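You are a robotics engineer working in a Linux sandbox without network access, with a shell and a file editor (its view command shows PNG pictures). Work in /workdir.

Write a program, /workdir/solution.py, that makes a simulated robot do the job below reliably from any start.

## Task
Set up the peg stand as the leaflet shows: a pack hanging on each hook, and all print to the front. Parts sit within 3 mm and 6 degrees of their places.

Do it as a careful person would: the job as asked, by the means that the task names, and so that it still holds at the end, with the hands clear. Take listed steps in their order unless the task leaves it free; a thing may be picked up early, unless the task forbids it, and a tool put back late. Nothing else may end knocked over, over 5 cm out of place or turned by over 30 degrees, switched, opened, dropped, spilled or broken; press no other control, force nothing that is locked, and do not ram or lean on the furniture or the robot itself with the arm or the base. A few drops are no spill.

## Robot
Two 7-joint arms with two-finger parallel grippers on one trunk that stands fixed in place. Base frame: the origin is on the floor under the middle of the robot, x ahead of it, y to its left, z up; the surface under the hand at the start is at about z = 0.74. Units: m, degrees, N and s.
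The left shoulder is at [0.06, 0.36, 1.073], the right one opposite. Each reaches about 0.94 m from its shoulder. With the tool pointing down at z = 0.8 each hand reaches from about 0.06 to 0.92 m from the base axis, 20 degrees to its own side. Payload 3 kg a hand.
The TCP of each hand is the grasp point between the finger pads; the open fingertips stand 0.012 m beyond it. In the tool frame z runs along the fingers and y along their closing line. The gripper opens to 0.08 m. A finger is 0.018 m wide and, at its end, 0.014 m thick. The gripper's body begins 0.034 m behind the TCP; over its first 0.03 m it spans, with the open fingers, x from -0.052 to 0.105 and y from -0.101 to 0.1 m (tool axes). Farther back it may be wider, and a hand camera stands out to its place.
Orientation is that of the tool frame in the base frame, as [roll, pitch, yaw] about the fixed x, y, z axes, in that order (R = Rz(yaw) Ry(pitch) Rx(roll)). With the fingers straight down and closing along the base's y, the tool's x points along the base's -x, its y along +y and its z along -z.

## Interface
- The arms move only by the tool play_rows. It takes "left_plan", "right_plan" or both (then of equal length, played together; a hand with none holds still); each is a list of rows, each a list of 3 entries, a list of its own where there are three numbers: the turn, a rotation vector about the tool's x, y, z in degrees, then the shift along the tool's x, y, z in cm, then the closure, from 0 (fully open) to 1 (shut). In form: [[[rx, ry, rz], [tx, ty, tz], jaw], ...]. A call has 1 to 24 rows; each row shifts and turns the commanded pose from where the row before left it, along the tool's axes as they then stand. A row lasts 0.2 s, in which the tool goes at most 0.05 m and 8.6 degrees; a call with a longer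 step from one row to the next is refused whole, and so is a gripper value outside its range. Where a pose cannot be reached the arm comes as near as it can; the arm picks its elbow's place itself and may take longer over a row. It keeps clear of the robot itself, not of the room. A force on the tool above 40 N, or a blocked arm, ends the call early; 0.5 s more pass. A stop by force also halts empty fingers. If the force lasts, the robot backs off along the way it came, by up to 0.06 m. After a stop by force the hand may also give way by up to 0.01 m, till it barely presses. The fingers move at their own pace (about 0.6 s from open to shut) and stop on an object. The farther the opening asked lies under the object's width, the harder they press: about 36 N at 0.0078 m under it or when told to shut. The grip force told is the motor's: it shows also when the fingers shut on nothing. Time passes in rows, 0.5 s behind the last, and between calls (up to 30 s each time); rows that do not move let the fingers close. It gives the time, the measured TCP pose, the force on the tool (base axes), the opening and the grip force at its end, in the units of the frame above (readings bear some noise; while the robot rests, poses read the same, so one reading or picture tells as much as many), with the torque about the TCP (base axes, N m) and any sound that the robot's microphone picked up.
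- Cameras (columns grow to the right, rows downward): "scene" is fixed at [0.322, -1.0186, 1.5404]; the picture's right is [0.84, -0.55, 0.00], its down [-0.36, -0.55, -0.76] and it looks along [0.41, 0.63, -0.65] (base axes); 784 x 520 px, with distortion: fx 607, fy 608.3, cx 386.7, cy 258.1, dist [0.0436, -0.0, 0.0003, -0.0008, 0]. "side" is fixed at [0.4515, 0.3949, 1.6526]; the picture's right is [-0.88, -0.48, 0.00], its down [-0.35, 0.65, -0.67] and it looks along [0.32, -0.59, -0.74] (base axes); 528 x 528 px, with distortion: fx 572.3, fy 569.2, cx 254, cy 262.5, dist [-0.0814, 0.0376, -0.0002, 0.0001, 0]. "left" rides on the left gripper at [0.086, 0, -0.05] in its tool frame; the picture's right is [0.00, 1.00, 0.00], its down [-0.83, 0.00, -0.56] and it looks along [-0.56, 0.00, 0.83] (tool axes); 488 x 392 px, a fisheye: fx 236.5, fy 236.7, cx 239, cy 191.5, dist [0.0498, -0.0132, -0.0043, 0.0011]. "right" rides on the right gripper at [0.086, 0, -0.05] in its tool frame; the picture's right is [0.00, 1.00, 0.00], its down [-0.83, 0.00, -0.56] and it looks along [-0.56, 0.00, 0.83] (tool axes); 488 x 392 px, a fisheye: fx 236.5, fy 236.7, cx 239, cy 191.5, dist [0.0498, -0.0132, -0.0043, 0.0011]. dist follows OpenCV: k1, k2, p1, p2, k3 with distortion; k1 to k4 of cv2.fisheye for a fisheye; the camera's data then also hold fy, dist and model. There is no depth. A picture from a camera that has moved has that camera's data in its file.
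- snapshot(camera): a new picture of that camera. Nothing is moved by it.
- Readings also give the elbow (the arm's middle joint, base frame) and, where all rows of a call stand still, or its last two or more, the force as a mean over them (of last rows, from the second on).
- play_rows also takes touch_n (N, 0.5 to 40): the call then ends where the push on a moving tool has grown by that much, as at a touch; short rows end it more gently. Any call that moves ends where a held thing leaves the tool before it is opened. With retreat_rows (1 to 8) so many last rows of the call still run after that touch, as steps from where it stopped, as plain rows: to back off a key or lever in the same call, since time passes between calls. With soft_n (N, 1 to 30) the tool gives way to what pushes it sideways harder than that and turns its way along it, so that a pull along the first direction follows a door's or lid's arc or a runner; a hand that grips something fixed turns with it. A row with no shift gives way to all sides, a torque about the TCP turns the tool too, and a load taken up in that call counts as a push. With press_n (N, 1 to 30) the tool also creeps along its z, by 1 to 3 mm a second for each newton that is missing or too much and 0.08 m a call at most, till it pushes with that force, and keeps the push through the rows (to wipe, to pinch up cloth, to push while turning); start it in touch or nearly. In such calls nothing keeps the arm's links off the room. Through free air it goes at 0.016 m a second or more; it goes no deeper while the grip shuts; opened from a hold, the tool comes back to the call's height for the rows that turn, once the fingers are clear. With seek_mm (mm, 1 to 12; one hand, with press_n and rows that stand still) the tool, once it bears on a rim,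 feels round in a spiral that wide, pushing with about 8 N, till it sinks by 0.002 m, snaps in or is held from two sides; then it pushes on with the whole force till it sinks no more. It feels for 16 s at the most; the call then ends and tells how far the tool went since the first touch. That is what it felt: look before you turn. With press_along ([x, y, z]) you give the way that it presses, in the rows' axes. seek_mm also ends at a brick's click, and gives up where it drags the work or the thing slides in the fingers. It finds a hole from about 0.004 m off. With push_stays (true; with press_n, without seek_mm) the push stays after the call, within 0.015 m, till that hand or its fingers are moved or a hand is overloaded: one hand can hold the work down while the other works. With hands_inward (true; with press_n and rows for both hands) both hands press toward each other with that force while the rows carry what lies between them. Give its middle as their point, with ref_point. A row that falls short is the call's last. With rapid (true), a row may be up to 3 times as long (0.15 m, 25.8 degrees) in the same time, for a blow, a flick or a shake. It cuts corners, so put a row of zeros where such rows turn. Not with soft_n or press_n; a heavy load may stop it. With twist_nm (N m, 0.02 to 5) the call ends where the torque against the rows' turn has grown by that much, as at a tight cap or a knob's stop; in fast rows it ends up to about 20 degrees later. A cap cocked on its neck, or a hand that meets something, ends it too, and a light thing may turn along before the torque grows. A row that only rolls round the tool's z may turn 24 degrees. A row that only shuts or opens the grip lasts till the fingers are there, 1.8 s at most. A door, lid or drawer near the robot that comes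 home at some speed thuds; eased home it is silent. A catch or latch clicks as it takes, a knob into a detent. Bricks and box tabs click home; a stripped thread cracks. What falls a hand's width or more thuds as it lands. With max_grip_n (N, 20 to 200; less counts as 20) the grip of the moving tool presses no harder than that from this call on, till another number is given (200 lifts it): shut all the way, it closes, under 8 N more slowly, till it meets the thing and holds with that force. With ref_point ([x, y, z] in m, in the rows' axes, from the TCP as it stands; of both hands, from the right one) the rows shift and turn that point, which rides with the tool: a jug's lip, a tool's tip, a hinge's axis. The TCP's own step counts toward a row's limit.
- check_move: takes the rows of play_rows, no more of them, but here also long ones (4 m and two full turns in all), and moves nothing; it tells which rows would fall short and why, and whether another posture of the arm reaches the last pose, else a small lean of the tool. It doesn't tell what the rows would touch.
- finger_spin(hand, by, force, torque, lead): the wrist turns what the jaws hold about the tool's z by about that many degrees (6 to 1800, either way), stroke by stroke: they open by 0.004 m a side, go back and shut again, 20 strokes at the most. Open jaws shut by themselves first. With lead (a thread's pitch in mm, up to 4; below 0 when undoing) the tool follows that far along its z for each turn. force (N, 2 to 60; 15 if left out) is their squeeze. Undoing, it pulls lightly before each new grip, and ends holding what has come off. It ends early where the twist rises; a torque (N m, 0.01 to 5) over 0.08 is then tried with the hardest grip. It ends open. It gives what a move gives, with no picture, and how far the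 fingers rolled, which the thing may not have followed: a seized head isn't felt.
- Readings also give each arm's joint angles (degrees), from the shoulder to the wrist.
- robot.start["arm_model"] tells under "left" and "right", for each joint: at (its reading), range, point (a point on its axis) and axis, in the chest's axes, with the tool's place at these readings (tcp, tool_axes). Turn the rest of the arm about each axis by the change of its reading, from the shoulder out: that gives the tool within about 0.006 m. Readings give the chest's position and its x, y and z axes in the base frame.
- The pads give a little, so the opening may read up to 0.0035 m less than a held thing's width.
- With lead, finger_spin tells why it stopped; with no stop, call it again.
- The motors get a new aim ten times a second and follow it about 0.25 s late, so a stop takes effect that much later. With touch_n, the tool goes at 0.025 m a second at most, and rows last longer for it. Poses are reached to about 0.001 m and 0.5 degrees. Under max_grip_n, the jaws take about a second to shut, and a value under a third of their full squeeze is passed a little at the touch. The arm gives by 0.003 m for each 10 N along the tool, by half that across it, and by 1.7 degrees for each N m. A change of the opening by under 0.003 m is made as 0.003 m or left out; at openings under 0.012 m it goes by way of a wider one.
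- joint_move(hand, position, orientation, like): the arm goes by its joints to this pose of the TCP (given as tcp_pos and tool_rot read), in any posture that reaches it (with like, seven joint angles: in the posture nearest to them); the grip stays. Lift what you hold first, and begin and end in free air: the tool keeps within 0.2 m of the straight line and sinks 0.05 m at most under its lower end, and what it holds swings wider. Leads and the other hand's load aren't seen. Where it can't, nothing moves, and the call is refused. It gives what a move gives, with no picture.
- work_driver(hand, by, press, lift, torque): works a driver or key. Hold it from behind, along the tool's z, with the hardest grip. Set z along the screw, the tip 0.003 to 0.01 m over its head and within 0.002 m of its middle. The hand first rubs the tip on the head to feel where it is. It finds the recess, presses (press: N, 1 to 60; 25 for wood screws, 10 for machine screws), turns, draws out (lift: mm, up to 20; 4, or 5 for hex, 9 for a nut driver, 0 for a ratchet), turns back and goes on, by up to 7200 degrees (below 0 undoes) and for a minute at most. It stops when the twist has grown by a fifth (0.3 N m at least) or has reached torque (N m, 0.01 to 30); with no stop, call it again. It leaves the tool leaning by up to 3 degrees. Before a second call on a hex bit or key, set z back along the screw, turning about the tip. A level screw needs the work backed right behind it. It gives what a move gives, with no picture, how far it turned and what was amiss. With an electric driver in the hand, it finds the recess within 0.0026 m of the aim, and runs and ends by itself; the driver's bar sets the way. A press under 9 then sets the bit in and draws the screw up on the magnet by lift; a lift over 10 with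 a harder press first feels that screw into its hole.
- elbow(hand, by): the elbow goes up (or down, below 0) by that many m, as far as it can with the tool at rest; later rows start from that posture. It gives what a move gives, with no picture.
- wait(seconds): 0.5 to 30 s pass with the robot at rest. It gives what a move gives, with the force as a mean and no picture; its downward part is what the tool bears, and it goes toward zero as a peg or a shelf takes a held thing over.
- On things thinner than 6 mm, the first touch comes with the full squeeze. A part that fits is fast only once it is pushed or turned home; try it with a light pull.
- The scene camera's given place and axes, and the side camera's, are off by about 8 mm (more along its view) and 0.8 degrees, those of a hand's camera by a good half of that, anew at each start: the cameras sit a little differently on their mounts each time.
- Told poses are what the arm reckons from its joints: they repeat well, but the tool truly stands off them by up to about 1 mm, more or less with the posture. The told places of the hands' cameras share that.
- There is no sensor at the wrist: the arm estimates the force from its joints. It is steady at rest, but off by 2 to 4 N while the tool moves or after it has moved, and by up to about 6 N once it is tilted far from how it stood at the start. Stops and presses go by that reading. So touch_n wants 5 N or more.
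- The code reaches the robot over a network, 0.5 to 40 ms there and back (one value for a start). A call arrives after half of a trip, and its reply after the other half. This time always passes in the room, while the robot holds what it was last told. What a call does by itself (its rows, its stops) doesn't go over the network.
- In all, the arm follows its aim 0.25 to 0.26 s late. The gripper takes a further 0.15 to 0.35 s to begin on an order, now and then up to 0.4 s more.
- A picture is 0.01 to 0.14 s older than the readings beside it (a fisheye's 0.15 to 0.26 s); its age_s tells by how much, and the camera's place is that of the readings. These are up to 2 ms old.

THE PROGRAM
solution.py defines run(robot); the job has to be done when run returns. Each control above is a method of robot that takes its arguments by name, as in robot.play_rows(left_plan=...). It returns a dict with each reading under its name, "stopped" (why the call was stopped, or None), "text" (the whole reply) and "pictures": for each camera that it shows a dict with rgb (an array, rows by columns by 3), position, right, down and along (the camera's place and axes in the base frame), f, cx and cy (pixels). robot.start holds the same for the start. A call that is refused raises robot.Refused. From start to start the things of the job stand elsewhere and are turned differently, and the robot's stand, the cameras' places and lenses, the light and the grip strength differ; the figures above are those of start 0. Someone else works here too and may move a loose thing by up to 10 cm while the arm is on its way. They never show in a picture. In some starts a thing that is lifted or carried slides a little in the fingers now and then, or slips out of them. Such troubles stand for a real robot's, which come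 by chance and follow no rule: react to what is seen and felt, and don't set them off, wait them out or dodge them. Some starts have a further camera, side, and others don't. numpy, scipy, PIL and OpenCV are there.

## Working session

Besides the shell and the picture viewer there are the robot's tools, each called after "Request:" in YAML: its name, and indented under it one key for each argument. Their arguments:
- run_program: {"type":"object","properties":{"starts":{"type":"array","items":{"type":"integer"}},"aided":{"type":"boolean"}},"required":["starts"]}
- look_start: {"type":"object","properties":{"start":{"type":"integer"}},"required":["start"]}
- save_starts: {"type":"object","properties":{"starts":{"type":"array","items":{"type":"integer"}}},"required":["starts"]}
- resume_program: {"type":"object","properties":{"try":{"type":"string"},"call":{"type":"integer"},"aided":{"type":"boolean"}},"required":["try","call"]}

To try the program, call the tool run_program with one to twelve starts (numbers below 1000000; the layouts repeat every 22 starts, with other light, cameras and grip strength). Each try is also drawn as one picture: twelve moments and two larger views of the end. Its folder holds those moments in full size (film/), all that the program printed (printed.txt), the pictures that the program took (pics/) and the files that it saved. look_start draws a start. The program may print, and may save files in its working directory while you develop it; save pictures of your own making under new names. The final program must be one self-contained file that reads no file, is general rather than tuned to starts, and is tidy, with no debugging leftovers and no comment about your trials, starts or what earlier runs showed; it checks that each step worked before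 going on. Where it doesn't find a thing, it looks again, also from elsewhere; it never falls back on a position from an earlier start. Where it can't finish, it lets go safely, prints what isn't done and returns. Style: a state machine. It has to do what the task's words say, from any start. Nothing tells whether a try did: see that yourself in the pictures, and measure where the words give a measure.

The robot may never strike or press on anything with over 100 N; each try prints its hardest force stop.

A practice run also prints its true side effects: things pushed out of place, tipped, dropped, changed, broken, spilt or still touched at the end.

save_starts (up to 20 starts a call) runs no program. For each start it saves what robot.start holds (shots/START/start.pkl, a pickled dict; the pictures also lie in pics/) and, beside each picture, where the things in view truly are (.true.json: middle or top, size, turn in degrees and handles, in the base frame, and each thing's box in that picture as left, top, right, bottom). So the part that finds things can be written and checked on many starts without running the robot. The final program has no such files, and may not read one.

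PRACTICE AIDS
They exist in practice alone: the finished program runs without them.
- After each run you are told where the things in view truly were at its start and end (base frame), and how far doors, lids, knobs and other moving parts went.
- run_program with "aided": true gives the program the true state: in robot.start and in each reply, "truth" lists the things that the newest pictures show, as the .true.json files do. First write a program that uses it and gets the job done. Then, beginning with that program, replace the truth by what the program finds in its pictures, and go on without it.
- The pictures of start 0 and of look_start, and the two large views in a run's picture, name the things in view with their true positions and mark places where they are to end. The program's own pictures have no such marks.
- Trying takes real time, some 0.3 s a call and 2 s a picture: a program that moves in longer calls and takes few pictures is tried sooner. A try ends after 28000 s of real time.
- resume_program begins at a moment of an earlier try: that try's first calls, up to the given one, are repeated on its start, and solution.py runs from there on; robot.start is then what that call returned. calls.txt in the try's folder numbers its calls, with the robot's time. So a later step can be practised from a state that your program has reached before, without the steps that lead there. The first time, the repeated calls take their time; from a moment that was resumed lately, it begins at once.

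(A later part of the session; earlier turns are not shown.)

```bash
cd /workdir && ls -la . src && cat build.sh && wc -l src/*.py
```

```text
.:
total 148
drwxr-xr-x  9 agent agent  4096 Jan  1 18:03 .
drwxr-xr-x 22 root  root   4096 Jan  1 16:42 ..
-rwxr-xr-x  1 agent agent   185 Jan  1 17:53 build.sh
-rw-r--r--  1 agent agent  5621 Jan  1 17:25 geo.py
drwxr-xr-x  2 agent agent  4096 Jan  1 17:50 old
drwxr-xr-x  2 agent agent  4096 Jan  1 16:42 pics
drwxr-xr-x 32 agent agent  4096 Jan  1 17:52 runs
drwxr-xr-x 28 agent agent  4096 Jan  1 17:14 shots
-rw-r--r--  1 agent agent 69004 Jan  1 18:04 sol.py
-rw-r--r--  1 agent agent  4667 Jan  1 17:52 solution.py
drwxr-xr-x  2 agent agent  4096 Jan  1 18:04 src
drwxr-xr-x  3 agent agent  4096 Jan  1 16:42 start0
-rw-r--r--  1 agent agent  1795 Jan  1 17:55 t_find.py
-rw-r--r--  1 agent agent   811 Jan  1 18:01 t_ik.py
-rw-r--r--  1 agent agent  1755 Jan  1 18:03 t_plan.py
drwxr-xr-x  2 agent agent  4096 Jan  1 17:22 tmp
-rw-r--r--  1 agent agent  3836 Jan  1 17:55 tools.py
-rw-r--r--  1 agent agent   637 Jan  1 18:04 v1.py

src:
total 116
drwxr-xr-x 2 agent agent  4096 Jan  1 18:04 .
drwxr-xr-x 9 agent agent  4096 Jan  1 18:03 ..
-rw-r--r-- 1 agent agent  5986 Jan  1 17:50 a_geometry.py
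-rw-r--r-- 1 agent agent  7927 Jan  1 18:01 b_shapes.py
-rw-r--r-- 1 agent agent 19183 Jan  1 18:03 c_vision.py
-rw-r--r-- 1 agent agent  9513 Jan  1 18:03 d_arm.py
-rw-r--r-- 1 agent agent  6992 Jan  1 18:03 e_scene.py
-rw-r--r-- 1 agent agent 19403 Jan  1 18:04 f_planner.py
-rw-r--r-- 1 agent agent  4120 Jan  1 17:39 x_base.py
-rw-r--r-- 1 agent agent  1859 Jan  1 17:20 x_survey.py
-rw-r--r-- 1 agent agent  2616 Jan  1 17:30 x_t1.py
-rw-r--r-- 1 agent agent  2042 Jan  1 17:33 x_t2.py
-rw-r--r-- 1 agent agent  3108 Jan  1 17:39 x_t3.py
-rw-r--r-- 1 agent agent   820 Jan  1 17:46 x_t4.py
-rw-r--r-- 1 agent agent   547 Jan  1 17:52 x_t5.py
#!/bin/sh
# build.sh [dev]
cd /workdir; cat src/[a-h]_*.py > sol.py
if [ "$1" = dev ]; then cat sol.py src/z_dev.py > solution.py; elif [ "$1" = final ]; then cp sol.py solution.py; fi
  152 src/a_geometry.py
  172 src/b_shapes.py
  364 src/c_vision.py
  193 src/d_arm.py
  134 src/e_scene.py
  323 src/f_planner.py
   80 src/x_base.py
   25 src/x_survey.py
   42 src/x_t1.py
   34 src/x_t2.py
   52 src/x_t3.py
   20 src/x_t4.py
   12 src/x_t5.py
 1603 total
```

```bash
cd /workdir && cat src/a_geometry.py src/b_shapes.py
```

```text
"""Set up the peg stand: hooks on the bar, a pack on each hook, the header in the posts.

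Every thing is found and measured by fitting its shape to the hand cameras' pictures.
A planner chooses grasps, set-downs and hand-overs, and a state machine runs the steps,
checks each one and goes back where a thing has moved, slid or fallen.

Poses are 4 x 4 matrices in the base frame, in metres. A thing's own axes are: x towards
its back, y to its left as the robot faces its front, z up.
"""
import heapq
import itertools
import math
from collections import Counter, namedtuple

import cv2
import numpy as np
from scipy import ndimage
from scipy.spatial.transform import Rotation

MM = 0.001
DEG = math.pi / 180
TABLE_Z = 0.74
X, Y, Z = np.eye(3)


# ---------------------------------------------------------------- poses

def turn(vector):
    """Rotation matrices from rotation vectors."""
    vector = np.asarray(vector, float)
    return Rotation.from_rotvec(vector.reshape(-1, 3)).as_matrix().reshape(vector.shape + (3,))


def turn_vector(matrix):
    """Rotation vectors from rotation matrices or poses."""
    matrix = matrix[..., :3, :3]
    return Rotation.from_matrix(matrix.reshape(-1, 3, 3)).as_rotvec().reshape(matrix.shape[:-1])


def pose(rotation=np.eye(3), place=(0, 0, 0)):
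    place = np.asarray(place, float)
    result = np.zeros(np.broadcast_shapes(rotation.shape[:-2], place.shape[:-1]) + (4, 4))
    result[..., :3, :3], result[..., :3, 3], result[..., 3, 3] = rotation, place, 1
    return result


def shift(*millimetres):
    return pose(place=np.array(millimetres, float) * MM)


def about(axis, degrees):
    return pose(turn(np.multiply.outer(np.multiply(degrees, DEG), axis)))


def inverse(frame):
    back = np.swapaxes(frame[..., :3, :3], -1, -2)
    return pose(back, -(back @ frame[..., :3, 3:])[..., 0])


def transform(frame, points):
    """Points (n, 3) of one or many poses, in the frame that the poses are given in."""
    return points @ np.swapaxes(frame[..., :3, :3], -1, -2) + frame[..., None, :3, 3]


def moved(frame, offset):
    return pose(frame[..., :3, :3], frame[..., :3, 3] + offset)


def nudged(frame, step, pivot):
    """The pose shifted by step[:3] and turned by step[3:] about a point, in base axes."""
    rotation = turn(step[..., 3:])
    arm = (rotation @ (frame[..., :3, 3] - pivot)[..., None])[..., 0]
    return pose(rotation @ frame[..., :3, :3], pivot + arm + step[..., :3])


def length(vectors):
    return np.linalg.norm(vectors, axis=-1)


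def unit(vectors):
    return vectors / (length(vectors)[..., None] + 1e-12)


def angle_between(first, second):
    """The turn from one pose to another, in degrees."""
    trace = (first[..., :3, :3] * second[..., :3, :3]).sum((-1, -2))
    return np.arccos(np.clip((trace - 1) / 2, -1, 1)) / DEG


def swing(start, end):
    """The shortest turn from one direction to another, as a rotation vector."""
    normal = np.cross(start, end)
    return unit(normal) * np.arctan2(length(normal), (start * end).sum(-1))[..., None]


def heading(frame):
    return math.atan2(frame[1, 0], frame[0, 0]) / DEG


class Boxes(namedtuple("Boxes", "poses halves")):
    """Oriented boxes: the poses of their middles and their half sizes."""

    def at(self, frame):
        return Boxes(frame[..., None, :, :] @ self.poses, self.halves)

    @staticmethod
    def join(groups):
        groups = [Boxes(np.zeros((0, 4, 4)), np.zeros((0, 3)))] + list(groups)
        return Boxes(*(np.concatenate(parts) for parts in zip(*groups)))

    def local(self, points):
        return transform(inverse(self.poses), points)

    def contain(self, points):
        return (abs(self.local(points)) < self.halves[:, None]).all(-1).any(0)

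    def entry(self, eye, offsets):
        """Where the rays eye + t * offsets first meet a box, as t."""
        start = self.local(eye[None])
        slope = 1 / (offsets @ self.poses[:, :3, :3] + 1e-15)
        middle, spread = -start * slope, (self.halves[:, None] - 0.05 * MM) * abs(slope)
        near, far = (middle - spread).max(-1), (middle + spread).min(-1)
        return np.where((far > near) & (near > 0), near, np.inf).min(0, initial=np.inf)

    def clearance(self, others, limit=0.04):
        """For each set (first axis) of these boxes, a lower bound of the gap to the others."""
        poses = self.poses.reshape((-1,) + self.poses.shape[-3:])
        halves = np.broadcast_to(self.halves, poses.shape[:2] + (3,))
        result = np.full(len(poses), limit)
        centres = others.local(poses[..., :3, 3].reshape(-1, 3))
        outside = length(np.maximum(abs(centres) - others.halves[:, None], 0))
        other, own = np.nonzero(outside < length(halves).ravel() + limit)
        a, b = others.halves[other], halves.reshape(-1, 3)[own]
        t = centres[other, own]
        r = np.swapaxes(others.poses[other, :3, :3], 1, 2) @ poses.reshape(-1, 4, 4)[own, :3, :3]
        s = abs(r)
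        gap = np.maximum((abs(t) - a - np.einsum("nij,nj->ni", s, b)).max(1),
                         (abs(np.einsum("ni,nij->nj", t, r)) - b - np.einsum("ni,nij->nj", a, s)).max(1))
        for i, j in itertools.product(range(3), repeat=2):
            i1, i2, j1, j2 = (i + 1) % 3, (i + 2) % 3, (j + 1) % 3, (j + 2) % 3
            size = np.hypot(r[:, i1, j], r[:, i2, j])
            apart = (abs(t[:, i2] * r[:, i1, j] - t[:, i1] * r[:, i2, j]) - a[:, i1] * s[:, i2, j]
                     - a[:, i2] * s[:, i1, j] - b[:, j1] * s[:, i, j2] - b[:, j2] * s[:, i, j1])
            gap = np.where(size > 0.05, np.maximum(gap, apart / (size + 1e-9)), gap)
        np.minimum.at(result, own // poses.shape[1], gap)
        return result


def box(x, y, z, frame=np.eye(4)):
    """One box from its extents in mm; a single number stands for plus and minus that."""
    span = np.array([(-e, e) if np.isscalar(e) else sorted(e) for e in (x, y, z)], float) * MM
    return Boxes((frame @ pose(place=span.mean(1)))[None], (np.diff(span, axis=1) / 2).T)


# ---------------------------------------------------------------- shapes

def scatter(count):
    """Evenly spread points in the square from -1 to 1."""
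    steps = np.arange(count)[:, None] + 0.5
    return np.hstack([steps / count, steps * 0.6180339887 % 1]) * 2 - 1


class Shape:
    """A rigid shape with what is needed to find it: coloured surface points and edge points.

    parts: (box, colour); rods: (from, to, radius) in mm; prints: (box, colour) that recolour
    the surface inside them; rests: the turns in which it can stand or lie on a level top.
    """

    def __init__(self, parts, rods=(), rod_colour=None, prints=(), rests=(np.eye(4),), spacing=2.0, points=500):
        self.blocks = Boxes.join(part for part, _ in parts)
        parts = parts + [(self._round_rod(*rod), rod_colour) for rod in rods]
        self.solid = Boxes.join(part for part, _ in parts)
        signs = np.array(list(itertools.product((-1, 1), repeat=3)))
        self.corners = transform(self.solid.poses, signs * self.solid.halves[:, None]).reshape(-1, 3)
        self.rests = np.array([moved(rest, -Z * min(transform(rest, self.corners)[:, 2].min(), 0)) for rest in rests])
        self._cover(parts, prints, points)
        self._outline(rods, spacing * MM)
        self.radius = length(self.corners - self.middle).max()

    @staticmethod
    def _round_rod(start, end, radius):
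        start, end = np.array(start) * MM, np.array(end) * MM
        frame = pose(turn(swing(Z, unit(end - start))), (start + end) / 2)
        return box(0.7 * radius, 0.7 * radius, length(end - start) / 2 / MM, frame)

    def _cover(self, parts, prints, count):
        faces = [(frame, half, axis, side, colour) for (((frame,), (half,)), colour) in parts
                 for axis in range(3) for side in (-1, 1) if colour]
        areas = [4 * half.prod() / half[axis] for _, half, axis, _, _ in faces]
        columns = []
        for (frame, half, axis, side, colour), area in zip(faces, areas):
            n = max(3, round(count * area / sum(areas)))
            across = sorted(set(range(3)) - {axis}, key=lambda k: -half[k])
            local = np.full((n, 3), float(side))
            local[:, across] = scatter(n)
            columns.append((transform(frame, local * half), np.tile(side * frame[:3, axis], (n, 1)),
                            np.full(n, area / n), np.full(n, colour, object)))
        points, normals, areas, colours = map(np.concatenate, zip(*columns))
        for region, colour in prints:
            colours[region.contain(points)] = colour
        bare = ~self.blocks.contain(points + 0.1 * MM * normals)
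        self.points, self.normals, self.areas = points[bare], normals[bare], areas[bare]
        self.palette = sorted(set(colours[bare]))
        self.colours = np.array([self.palette.index(colour) for colour in colours[bare]])
        self.middle = np.average(self.points, axis=0, weights=self.areas)

    def _outline(self, rods, spacing):
        columns = []

        def along(start, end):
            n = max(2, round(length(end - start) / spacing))
            return start + np.outer((np.arange(n) + 0.5) / n, end - start)

        def add(points, direction, radius=0.0):
            columns.append((points, np.tile(unit(direction), (len(points), 1)), np.full(len(points), radius)))

        for frame, half in zip(*self.blocks):
            for axis, u, v in itertools.product(range(3), (-1, 1), (-1, 1)):
                a, b, c = (frame[:3, (axis + k) % 3] * half[(axis + k) % 3] for k in range(3))
                middle = frame[:3, 3] + u * b + v * c
                points = along(middle - a, middle + a)
                filled = sum(self.blocks.contain(points + 0.1 * MM * (i * unit(b) + j * unit(c)))
                             for i in (-1, 1) for j in (-1, 1))
                add(points[filled == 1], a)
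        for start, end, radius in rods:
            start, end = np.array(start) * MM, np.array(end) * MM
            for side in (radius, -radius):
                add(along(start, end), end - start, side * MM)
        self.edge_points, self.edge_ways, self.edge_radii = map(np.concatenate, zip(*columns))
        self.spacing = spacing


HOOK_PITCH = 85
BAR_TOP = 164.2
POST_TOP = 216
SLOT_FLOOR = 200.4
RACK_PITCH = 65
RACK_TOP = 50
PRONG_DROP = 22
PRONG_REACH = 67.5
HOLE_MIDDLE = 89.5
HANG_HEIGHT = 94.8
PACK_AHEAD = 35
HEADER_HALF = 140
HEADER_HEIGHT = 70
HOLDER_FLOOR = 6
HOLDER_TOP = 21

LYING = [about(Y, 90), about(Y, -90), about(X, 90), about(X, -90)]

FRAME = Shape(
    [(box((-110, 30), 150, (4, 12)), "dark"), (box(3, 127.6, (136.4, BAR_TOP)), None)]
    + [(part, "dark") for side in (-1, 1) for part in (
        box(7.6, (127.6 * side, 146.6 * side), (12, SLOT_FLOOR)),
        box((2.3, 7.6), (127.6 * side, 146.6 * side), (SLOT_FLOOR, POST_TOP)),
        box((-7.6, -2.3), (127.6 * side, 146.6 * side), (SLOT_FLOOR, POST_TOP)),
        box(2.3, (140.6 * side, 146.6 * side), (SLOT_FLOOR, POST_TOP)))],
    rods=[((0, y, BAR_TOP), (0, y, 171.5), 2.5)
          for y in (k * HOOK_PITCH + side * 13.5 for k in (-1, 0, 1) for side in (-1, 1))],
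    spacing=2.5, points=1200)

RACK = Shape([(box(20, 105, (0, 5)), "brown"), (box(3, 90, (5, RACK_TOP)), "brown")], spacing=3)

HOLDER = Shape([(box(15, 160, (0, HOLDER_FLOOR)), "brown")]
               + [(box((2.5 * side, 8 * side), 146, (HOLDER_FLOOR, HOLDER_TOP)), "brown") for side in (-1, 1)],
               spacing=4)

HOOK = Shape(
    [(box(3.2, 10, (4, 20)), "white"), (box(7, 10, (0, 4)), "white"),
     (box((-7, -3.7), 10, (-26, 0)), "white"), (box((3.7, 7), 10, (-18, 0)), "white")],
    rods=[((-7, 0, -PRONG_DROP), (-55, 0, -PRONG_DROP), 1.5), ((-55, 0, -PRONG_DROP), (-PRONG_REACH, 0, -18.5), 1.5)],
    rod_colour="label", rests=[np.eye(4), about(Y, -150), about(Y, 90)] + LYING[2:], spacing=1.2, points=450)

HOLE = [(-8, 84), (8, 84), (8, 92), (0, 96.5), (-8, 92)]
PACKS = {colour: Shape(
    [(box(10, 23, (0, 76)), colour), (box(1, 23, (76, 84)), colour), (box(1, 23, (96.5, 106)), colour),
     (box(1, (8, 23), (84, 96.5)), colour), (box(1, (-23, -8), (84, 96.5)), colour)],
    prints=[(box((9.9, 11), 23, (0, 76)), "label")], rests=[np.eye(4)] + LYING, points=700)
    for colour in ("red", "blue", "yellow")}

HEADER = Shape([(box(2, HEADER_HALF, (0, HEADER_HEIGHT)), "pale")],
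               prints=[(box((-3, -1.9), HEADER_HALF, (0, HEADER_HEIGHT)), "pink"),
                       (box((-3, -1.9), 114, (39, 60)), "title")],
               rests=LYING[:2], spacing=3, points=1000)

LEAFLET = Shape([(box((0, 3), 210, (0, 300), shift(0, 0, 4) @ about(Y, 30)), "paper"), (box((0, 190), 210, (0, 3)), None)],
                spacing=8, points=900)

FINGERTIP = 12
FINGER_HALF = 9


def hand_boxes(width):
    """Fingers, body, camera and wrist in the tool's frame, the jaws being that far apart."""
    inner = width / 2 / MM
    fingers = [part for side in (-1, 1) for part in (
        box(FINGER_HALF, (side * inner, side * (inner + 14)), (-10, FINGERTIP)),
        box(10.5, (side * (inner + 1), side * (inner + 21)), (-22, -10)),
        box(10.5, (side * (inner + 8), side * (inner + 28)), (-36, -22)))]
    return Boxes.join(fingers + [
        box(25, 102, (-46, -33)), box(33, 104, (-112, -46)), box((-55, -28), 24, (-100, -54)),
        box((28, 90), 14, (-95, -62)), box(22, 22, (-26, 2), shift(86, 0, -50) @ about(Y, -34.25)),
        box(46, 46, (-260, -112))])


class Thing:
    """A thing in the room; its pose is None while its place is not known."""

    def __init__(self, name, shape):
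        self.name, self.shape = name, shape
        self.pose = self.last_pose = None

    def lose(self):
        if self.pose is not None:
            self.pose, self.last_pose = None, self.pose

    @property
    def middle(self):
        return transform(self.pose, self.shape.middle[None])[0]

    @property
    def solid(self):
        return self.shape.solid.at(self.pose)
```

```bash
cd /workdir && cat src/c_vision.py
```

```text
# ---------------------------------------------------------------- pictures

def ramp(values, zero_at, one_at):
    return np.clip((values - zero_at) / (one_at - zero_at), 0, 1)


def colour_share(colour, a, b, light):
    """How much pixels look like a colour, from red-green, blue-green and log brightness.

    All three are taken relative to the table's wood, which removes the camera's own cast.
    """
    if colour == "wood":
        return ramp(np.hypot(a, b), 0.04, 0.02) * ramp(light, -1.1, -0.8)
    if colour == "red":
        return ramp(a, 0.10, 0.18) * ramp(b - 0.27 * a, 0.045, 0.015) * ramp(b, -0.05, -0.02)
    if colour == "blue":
        return ramp(b, 0.13, 0.19) * ramp(a, -0.01, -0.04)
    if colour == "yellow":
        return ramp(b, -0.08, -0.16) * ramp(a + 0.6 * b, 0.03, 0)
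    if colour == "pink":
        return ramp(a, 0.07, 0.14) * ramp(b - 0.27 * a, 0.015, 0.045)
    if colour == "pale":
        return ramp(a, 0.005, 0.03) * ramp(a, 0.19, 0.12) * ramp(b - 0.27 * a, 0.015, 0.04)
    if colour == "title":
        return np.maximum(colour_share("pink", a, b, light), 0.8 * ramp(b - 0.27 * a, 0.02, 0.04) * ramp(a, 0, 0.03))
    if colour == "brown":
        return ramp(a, 0.02, 0.045) * ramp(a, 0.17, 0.13) * ramp(b, 0, -0.02) * ramp(b, -0.14, -0.1)
    grey = ramp(a, 0.03, 0.005) * ramp(b, 0.02, 0.04) * ramp(b, 0.17, 0.13)
    level = light - 8 * (b - 0.08)
    if colour == "dark":
        return np.maximum(grey * ramp(level, -0.35, -0.55), ramp(light, -1.0, -1.3))
    if colour == "label":
        return grey * ramp(level, -0.7, -0.45)
    white = grey * ramp(level, -0.3, -0.05)
    if colour == "paper":
        return np.maximum(white, 0.6 * (1 - colour_share("wood", a, b, light)))
    return white


WHITES = {"white", "label"}


def small_pose(step):
    return pose(turn(step[3:]), step[:3])


class Camera:
    """A hand camera: its fisheye lens, its wood colour, and what is known of its mount."""

    def __init__(self, picture, hand):
        self.focal = np.array([picture["f"], picture["fy"]])
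        self.centre = np.array([picture["cx"], picture["cy"]])
        self.bend = np.array(picture["dist"], float)
        self.size = picture["rgb"].shape[1::-1]
        axes = np.array([picture["right"], picture["down"], picture["along"]]).T
        self.told_mount = inverse(hand) @ pose(turn(turn_vector(axes)), picture["position"])
        self.mount_error = np.zeros(6)
        self.mount_information = np.diag(np.array([4 * MM, 4 * MM, 7 * MM] + [0.6 * DEG] * 3) ** -2)
        self.rays = self._rays()
        self.usable = (self.rays[..., 2] > math.cos(60 * DEG)) & ((self.rays @ self.told_mount[2, :3]) > 0.26)
        self.wood = self._wood(picture["rgb"], hand @ self.told_mount)

    @property
    def mount(self):
        return self.told_mount @ small_pose(self.mount_error)

    def _stretch(self, angle):
        square = angle * angle
        k = [float(value) for value in self.bend]
        return 1 + square * (k[0] + square * (k[1] + square * (k[2] + square * k[3])))

    def _rays(self):
        flat = (np.dstack(np.meshgrid(*map(np.arange, self.size))) - self.centre) / self.focal
        angle = bent = length(flat)
        for _ in range(8):
            angle = bent / self._stretch(angle)
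        return np.dstack([unit(flat) * np.sin(angle)[..., None], np.cos(angle)])

    def _wood(self, rgb, frame):
        """The commonest colour at table height ahead of the camera."""
        rays = self.rays @ frame[:3, :3].T
        ahead = rays[..., 0] / np.maximum(-rays[..., 2], 1e-6)
        pixels = cv2.blur(rgb, (5, 5))[self.usable & (ahead > 0.35) & (ahead < 1.5)].astype(float) + 1
        shares = pixels / pixels.sum(1, keepdims=True)
        guesses = shares[::len(shares) // 60]
        warm = guesses[:, 0] - guesses[:, 2] > 0.03
        near = [length(shares - guess) < 0.012 for guess in (guesses[warm] if warm.any() else guesses)]
        return np.median(pixels[max(near, key=np.sum)], axis=0)

    def project(self, points):
        """Pixels of points in the camera's own axes."""
        off_axis = np.hypot(points[..., 0], points[..., 1]) + 1e-9
        angle = np.minimum(np.arctan2(off_axis, points[..., 2]), 1.5)
        scale = (angle * self._stretch(angle) / off_axis)[..., None]
        return points[..., :2] * scale * self.focal.astype(points.dtype) + self.centre.astype(points.dtype)

    def index(self, pixels):
        """Row and column of pixels; those outside fall on the border, which is never usable."""
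        whole = (pixels + 0.5).astype(int)
        return np.clip(whole[..., 1], 0, self.size[1] - 1), np.clip(whole[..., 0], 0, self.size[0] - 1)


class View:
    """One picture, with the pose and the opening of the hand that took it."""

    def __init__(self, camera, rgb, hand, width):
        self.camera, self.hand = camera, hand
        self.error = np.zeros(6)
        self.image = cv2.GaussianBlur(rgb.astype(np.float32), (0, 0), 0.6)
        relative = cv2.GaussianBlur(self.image, (0, 0), 0.7) / camera.wood.astype(np.float32) + 0.02
        total = relative.sum(-1)
        red, green, blue = np.moveaxis(relative, -1, 0) / total
        self.features = red - green, blue - green, np.log(total / 3)
        self.fingers = Boxes(*(part[:6] for part in hand_boxes(width))).at(hand)
        self.shares = {}

    @property
    def frame(self):
        return self.hand @ self.camera.mount @ small_pose(self.error)

    def project(self, points):
        return self.camera.project(transform(inverse(self.frame), points))

    def share(self, colour):
        if colour not in self.shares:
            self.shares[colour] = colour_share(colour, *self.features)
        return self.shares[colour]

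    def depth(self, boxes):
        """For each pixel the distance to the nearest of the boxes."""
        rays = self.camera.rays[::2, ::2]
        result = np.full(rays.shape[:2], np.inf, np.float32)
        for frame, half in zip(*boxes.at(inverse(self.frame))):
            distance, radius = length(frame[:3, 3]), length(half)
            cone = rays @ frame[:3, 3] > (math.sqrt(distance ** 2 - radius ** 2) if distance > radius else -1)
            hit = Boxes(frame[None], half[None]).entry(np.zeros(3), rays[cone])
            result[cone] = np.minimum(result[cone], hit)
        return cv2.resize(result, self.camera.size, interpolation=cv2.INTER_NEAREST)

    def free_depth(self, boxes):
        """The same, widened a little, and zero where the hand or the lens' rim is."""
        fingers = cv2.dilate(np.isfinite(self.depth(self.fingers)).astype(np.uint8), np.ones((5, 5)))
        depth = cv2.erode(self.depth(Boxes.join([boxes, self.fingers])).clip(0, 9), np.ones((3, 3)))
        depth[~self.camera.usable] = 0
        depth[:3] = depth[-3:] = depth[:, :3] = depth[:, -3:] = 0
        return depth, fingers > 0


# ---------------------------------------------------------------- finding by colour

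class Evidence:
    """What some pictures say for and against poses of one shape among other known things."""

    def __init__(self, shape, views, others, table=None):
        self.shape, self.sights = shape, []
        solids = Boxes.join(other.solid for other in others)
        for view in views:
            depth, doubtful = view.free_depth(solids)
            if table is not None:
                doubtful |= ~table.fills(view) & (depth > 5)
            maps = []
            for colour in shape.palette:
                kin = {colour, "paper"} | (WHITES if colour in WHITES else set())
                alike = Boxes.join(other.solid for other in others if kin & set(other.shape.palette))
                taken = cv2.dilate(np.isfinite(view.depth(alike)).astype(np.uint8), np.ones((5, 5))) > 0
                value = 2 * view.share(colour) - 1
                unsure = taken | (doubtful if colour in WHITES | {"dark", "paper"} else False)
                maps.append(np.where(unsure & (value > 0), 0.2 * value, value))
            self.sights.append((view, np.array(maps), depth))

    def weigh(self, poses, stride=1):
        """For each pose: pixels that fit less pixels that don't, and pixels in sight."""
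        shape = self.shape
        points, normals = shape.points[::stride].astype(np.float32), shape.normals[::stride]
        score, seen = np.zeros((2, len(poses)))
        for view, maps, depth in self.sights:
            relative = inverse(view.frame) @ poses
            local = transform(relative.astype(np.float32), points)
            distance = np.sqrt(np.einsum("nmi,nmi->nm", local, local))
            facing = inverse(relative)[:, :3, 3] @ normals.T - (points * normals).sum(1)
            row, column = view.camera.index(view.camera.project(local))
            area = stride * shape.areas[::stride] * view.camera.focal.prod() * np.maximum(facing, 0) / distance ** 3
            area *= distance < depth[row, column] + 3 * MM
            score += (area * maps[shape.colours[::stride], row, column]).sum(1)
            seen += area.sum(1)
        return score, seen

    def peaks(self, grid, count=3):
        """The places in a grid of points (..., 3) that have the shape's colours in most pictures."""
        total, sighted = np.zeros(grid.shape[:-1]), np.zeros(grid.shape[:-1])
        for view, maps, depth in self.sights:
            row, column = view.camera.index(view.project(grid))
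            visible = length(grid - view.frame[:3, 3]) < depth[row, column]
            total += visible * maps.max(0)[row, column]
            sighted += visible
        cell = length(grid[0, 1, 0] - grid[0, 0, 0])
        blur = self.shape.radius / cell / 6
        field = ndimage.gaussian_filter(np.maximum(total / (sighted + 1), 0), (0, blur, blur))
        tops = (field == ndimage.maximum_filter(field, (len(grid) * 2, 1 + int(6 * blur), 1 + int(6 * blur))))
        tops &= field > max(0.25 * field.max(), 0.01)
        return grid[tops][np.argsort(-field[tops])[:count]]

    def climb(self, poses, spread, rounds=10, tries=24, stride=1):
        """Improve each pose by random steps that start at this spread and shrink."""
        random = np.random.default_rng(0)
        for k in range(rounds):
            steps = random.normal(size=(len(poses), tries, 6)) * spread * 0.75 ** k
            steps *= random.random(steps.shape) < 0.6
            steps[:, 0] = 0
            pivots = transform(poses, self.shape.middle[None])
            trials = nudged(poses[:, None], steps, pivots)
            scores = self.weigh(trials.reshape(-1, 4, 4), stride)[0].reshape(len(poses), tries)
            poses = trials[np.arange(len(poses)), scores.argmax(1)]
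        return poses[np.argsort(-scores.max(1))]

    def best(self, poses, count):
        """The most telling of many poses, none much like a better one."""
        scores = np.concatenate([self.weigh(part, 3)[0] for part in np.array_split(poses, len(poses) // 500 + 1)])
        kept = []
        for candidate in poses[np.argsort(-scores)[:20 * count]]:
            if all(angle_between(candidate, other) > 25 or length(candidate[:3, 3] - other[:3, 3]) > 0.03
                   for other in kept):
                kept.append(candidate)
        return np.array(kept[:count])

    def support(self, frame):
        """From -1 to 1: how well the pixels in sight fit this pose."""
        score, seen = self.weigh(frame[None])
        return score[0] / (seen[0] + 30)


def spread_of(across, up, tilt, yaw):
    """Standard deviations of a pose, from mm and degrees."""
    return np.array([across * MM, across * MM, up * MM, tilt * DEG, tilt * DEG, yaw * DEG])


# ---------------------------------------------------------------- measuring by edges

def nearest_edges(image, pixels, normals, reach):
    """How far along each normal the picture has an edge, and how strong that is."""
    along = np.arange(-reach - 1.5, reach + 1.51, 0.5)
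    sideways = np.array([-1.5, -0.5, 0.5, 1.5])[:, None] * (normals[:, ::-1] * [1, -1])[:, None, None]
    spots = pixels[:, None, None] + along[:, None, None] * normals[:, None, None] + sideways
    spots = spots.astype(np.float32).reshape(len(pixels), -1, 2)
    profile = cv2.remap(image, spots[..., 0], spots[..., 1], cv2.INTER_CUBIC).reshape(len(pixels), -1, 4, 3).mean(2)
    slope = length(profile[:, 2:] - profile[:, :-2])
    before, here, after = slope[:, :-2], slope[:, 1:-1], slope[:, 2:]
    merit = here * (here >= before) * (here > after) * np.exp(-(along[2:-2] / reach) ** 2)
    top = np.arange(len(pixels)), merit.argmax(1)
    fine = (before - after)[top] / np.minimum((before - 2 * here + after)[top], -1e-6) / 4
    return along[2:-2][top[1]] + np.clip(fine, -0.25, 0.25), here[top] * (merit[top] > 0)


def edge_errors(view, thing, solids, reach):
    """For a thing's edge points in sight: place, pixels per metre across the edge, error, weight."""
    shape, eye = thing.shape, view.frame[:3, 3]
    points, ways = transform(thing.pose, shape.edge_points), shape.edge_ways @ thing.pose[:3, :3].T
    points += unit(np.cross(ways, points - eye)) * shape.edge_radii[:, None]
    pixels = view.project(points)
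    chord = view.project(points + ways * shape.spacing) - pixels
    density = np.minimum(length(chord) / 3, 1)
    keep = view.camera.usable[view.camera.index(pixels)] & (np.diff(np.cumsum(density) // 1, prepend=0) > 0)
    keep &= (pixels > 8).all(1) & (pixels < np.subtract(view.camera.size, 8)).all(1)
    keep[keep] = solids.entry(eye, points[keep] - eye) > 0.9995
    points, pixels, normals = points[keep], pixels[keep], unit(chord[keep])[:, ::-1] * [1, -1]
    if not len(points):
        return points, points, np.zeros(0), np.zeros(0)
    error, strength = nearest_edges(view.image, pixels, normals, reach)
    gains = np.stack([((view.project(points + 1e-6 * axis) - pixels) * normals).sum(1) / 1e-6 for axis in (X, Y, Z)], 1)
    return points, gains, error, ramp(strength, 3, 15)


def fit_edges(priors, views, others, reach=4, calibrate=False):
    """Move things ({thing: spread}) till their edges meet those in the pictures.

    Each of several pictures may be a little off its told place. With calibrate the camera's
    mount is fitted too. Returns for each thing the share of its edge points that were met.
    """
    things, camera = list(priors), views[0].camera
    first_view = 6 * len(things) + 6
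    wobble = np.repeat([0.5 * MM, 0.06 * DEG], 3) * (1 if len(views) > 1 else 1e-3)
    stiffness = np.diag(np.concatenate([priors[thing] for thing in things] + [np.full(6, 1e-7)]
                                       + [wobble] * len(views)) ** -2)
    mount = slice(first_view - 6, first_view)
    if calibrate:
        stiffness[mount, mount] = camera.mount_information
    travelled = np.zeros(len(stiffness))
    for view in views:
        view.error = np.zeros(6)
    for radius in [r for r in (8, 8, 6, 6, 4, 4, 3, 2) if r <= reach] + [2, 1.5, 1.5]:
        solids = Boxes.join(thing.solid for thing in things + [o for o in others if o not in priors])
        rows = []
        for (v, view), (t, thing) in itertools.product(enumerate(views), enumerate(things)):
            points, gains, error, weight = edge_errors(view, thing, Boxes.join([solids, view.fingers]), radius)
            jacobian = np.zeros((len(points), len(stiffness)))
            jacobian[:, 6 * t:6 * t + 6] = np.hstack([gains, np.cross(points - thing.middle, gains)])
            eye, axes = view.frame[:3, 3], view.frame[:3, :3]
            own = slice(first_view + 6 * v, first_view + 6 * v + 6)
            jacobian[:, own] = jacobian[:, mount] = -np.hstack([gains @ axes, np.cross(points - eye, gains) @ axes])
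            rows.append((jacobian, error, weight, np.full(len(points), t)))
        jacobian, error, weight, owner = map(np.concatenate, zip(*rows))
        step = np.zeros(len(stiffness))
        for _ in range(6):
            weighted = jacobian.T * weight / (1 + ((error - jacobian @ step) / (radius / 4)) ** 2) / 0.6 ** 2
            normal = weighted @ jacobian + stiffness
            step = np.linalg.solve(normal, weighted @ error - stiffness @ travelled)
        travelled += step
        for t, thing in enumerate(things):
            thing.pose = nudged(thing.pose, step[6 * t:6 * t + 6], thing.middle)
        camera.mount_error = camera.mount_error + step[mount]
        for v, view in enumerate(views):
            view.error = view.error + step[first_view + 6 * v:first_view + 6 * v + 6]
    if calibrate:
        camera.mount_information = np.linalg.inv(np.linalg.inv(normal)[mount, mount])
    met = weight * (abs(error - jacobian @ step) < 0.8)
    return {thing: met[owner == t].sum() / ((owner == t).sum() + 5) for t, thing in enumerate(things)}


class Table:
    """The outline of the table top: the hull of the largest patch of wood seen at its height."""

    CELL = 0.005

    def __init__(self, views):
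        self.grid = np.stack(np.meshgrid([TABLE_Z], np.arange(0.2, 1.4, self.CELL), np.arange(-1.2, 0.8, self.CELL),
                                         indexing="ij"), -1)[..., [1, 2, 0]]
        votes, sighted = np.zeros((2,) + self.grid.shape[1:3])
        for view in views:
            row, column = view.camera.index(view.project(self.grid[0]))
            visible = view.free_depth(Boxes.join([]))[0][row, column] > 5
            votes += visible * view.share("wood")[row, column]
            sighted += visible
        wood = ndimage.binary_opening(votes > 0.45 * sighted + 0.1, iterations=3)
        labels, _ = ndimage.label(wood)
        patch = labels == 1 + np.bincount(labels.ravel(), minlength=2)[1:].argmax()
        inside = np.zeros(wood.shape, np.uint8)
        if patch.any():
            cv2.fillConvexPoly(inside, cv2.convexHull(np.argwhere(patch)[:, ::-1].astype(np.int32)), 1)
        self.margins = ndimage.distance_transform_edt(np.pad(inside, 1))[1:-1, 1:-1] * self.CELL

    def margin(self, points):
        """How far inside the outline points lie; zero outside."""
        cells = np.rint((points[..., :2] - self.grid[0, 0, 0, :2]) / self.CELL)
        cells = np.clip(cells, 0, np.subtract(self.margins.shape, 1)).astype(int)
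        return self.margins[cells[..., 0], cells[..., 1]]

    def fills(self, view):
        """The pixels whose rays end on the table."""
        rays, eye = view.camera.rays @ view.frame[:3, :3].T, view.frame[:3, 3]
        return self.margin(eye + rays * (eye[2] - TABLE_Z) / np.maximum(-rays[..., 2:], 1e-3)) > 0.01

    def layers(self, heights):
        """A grid of points at these heights over the table."""
        rows, columns = ndimage.find_objects((self.margins > 0).astype(int))[0]
        return self.grid[:, rows, columns] + np.multiply.outer(heights, Z)[:, None, None]


def resting_poses(shape, places, floors=(TABLE_Z,), rests=None, step=15):
    """All ways in which the shape can lie on those floors with its middle over those places."""
    turned = (about(Z, np.arange(0, 360, step))[:, None] @ (shape.rests if rests is None else rests)).reshape(-1, 4, 4)
    middles = transform(turned, shape.middle[None])[:, 0] * [1, 1, 0]
    return np.array([moved(turned, [x, y, floor] - middles) for x, y, _ in places for floor in floors]).reshape(-1, 4, 4)
```

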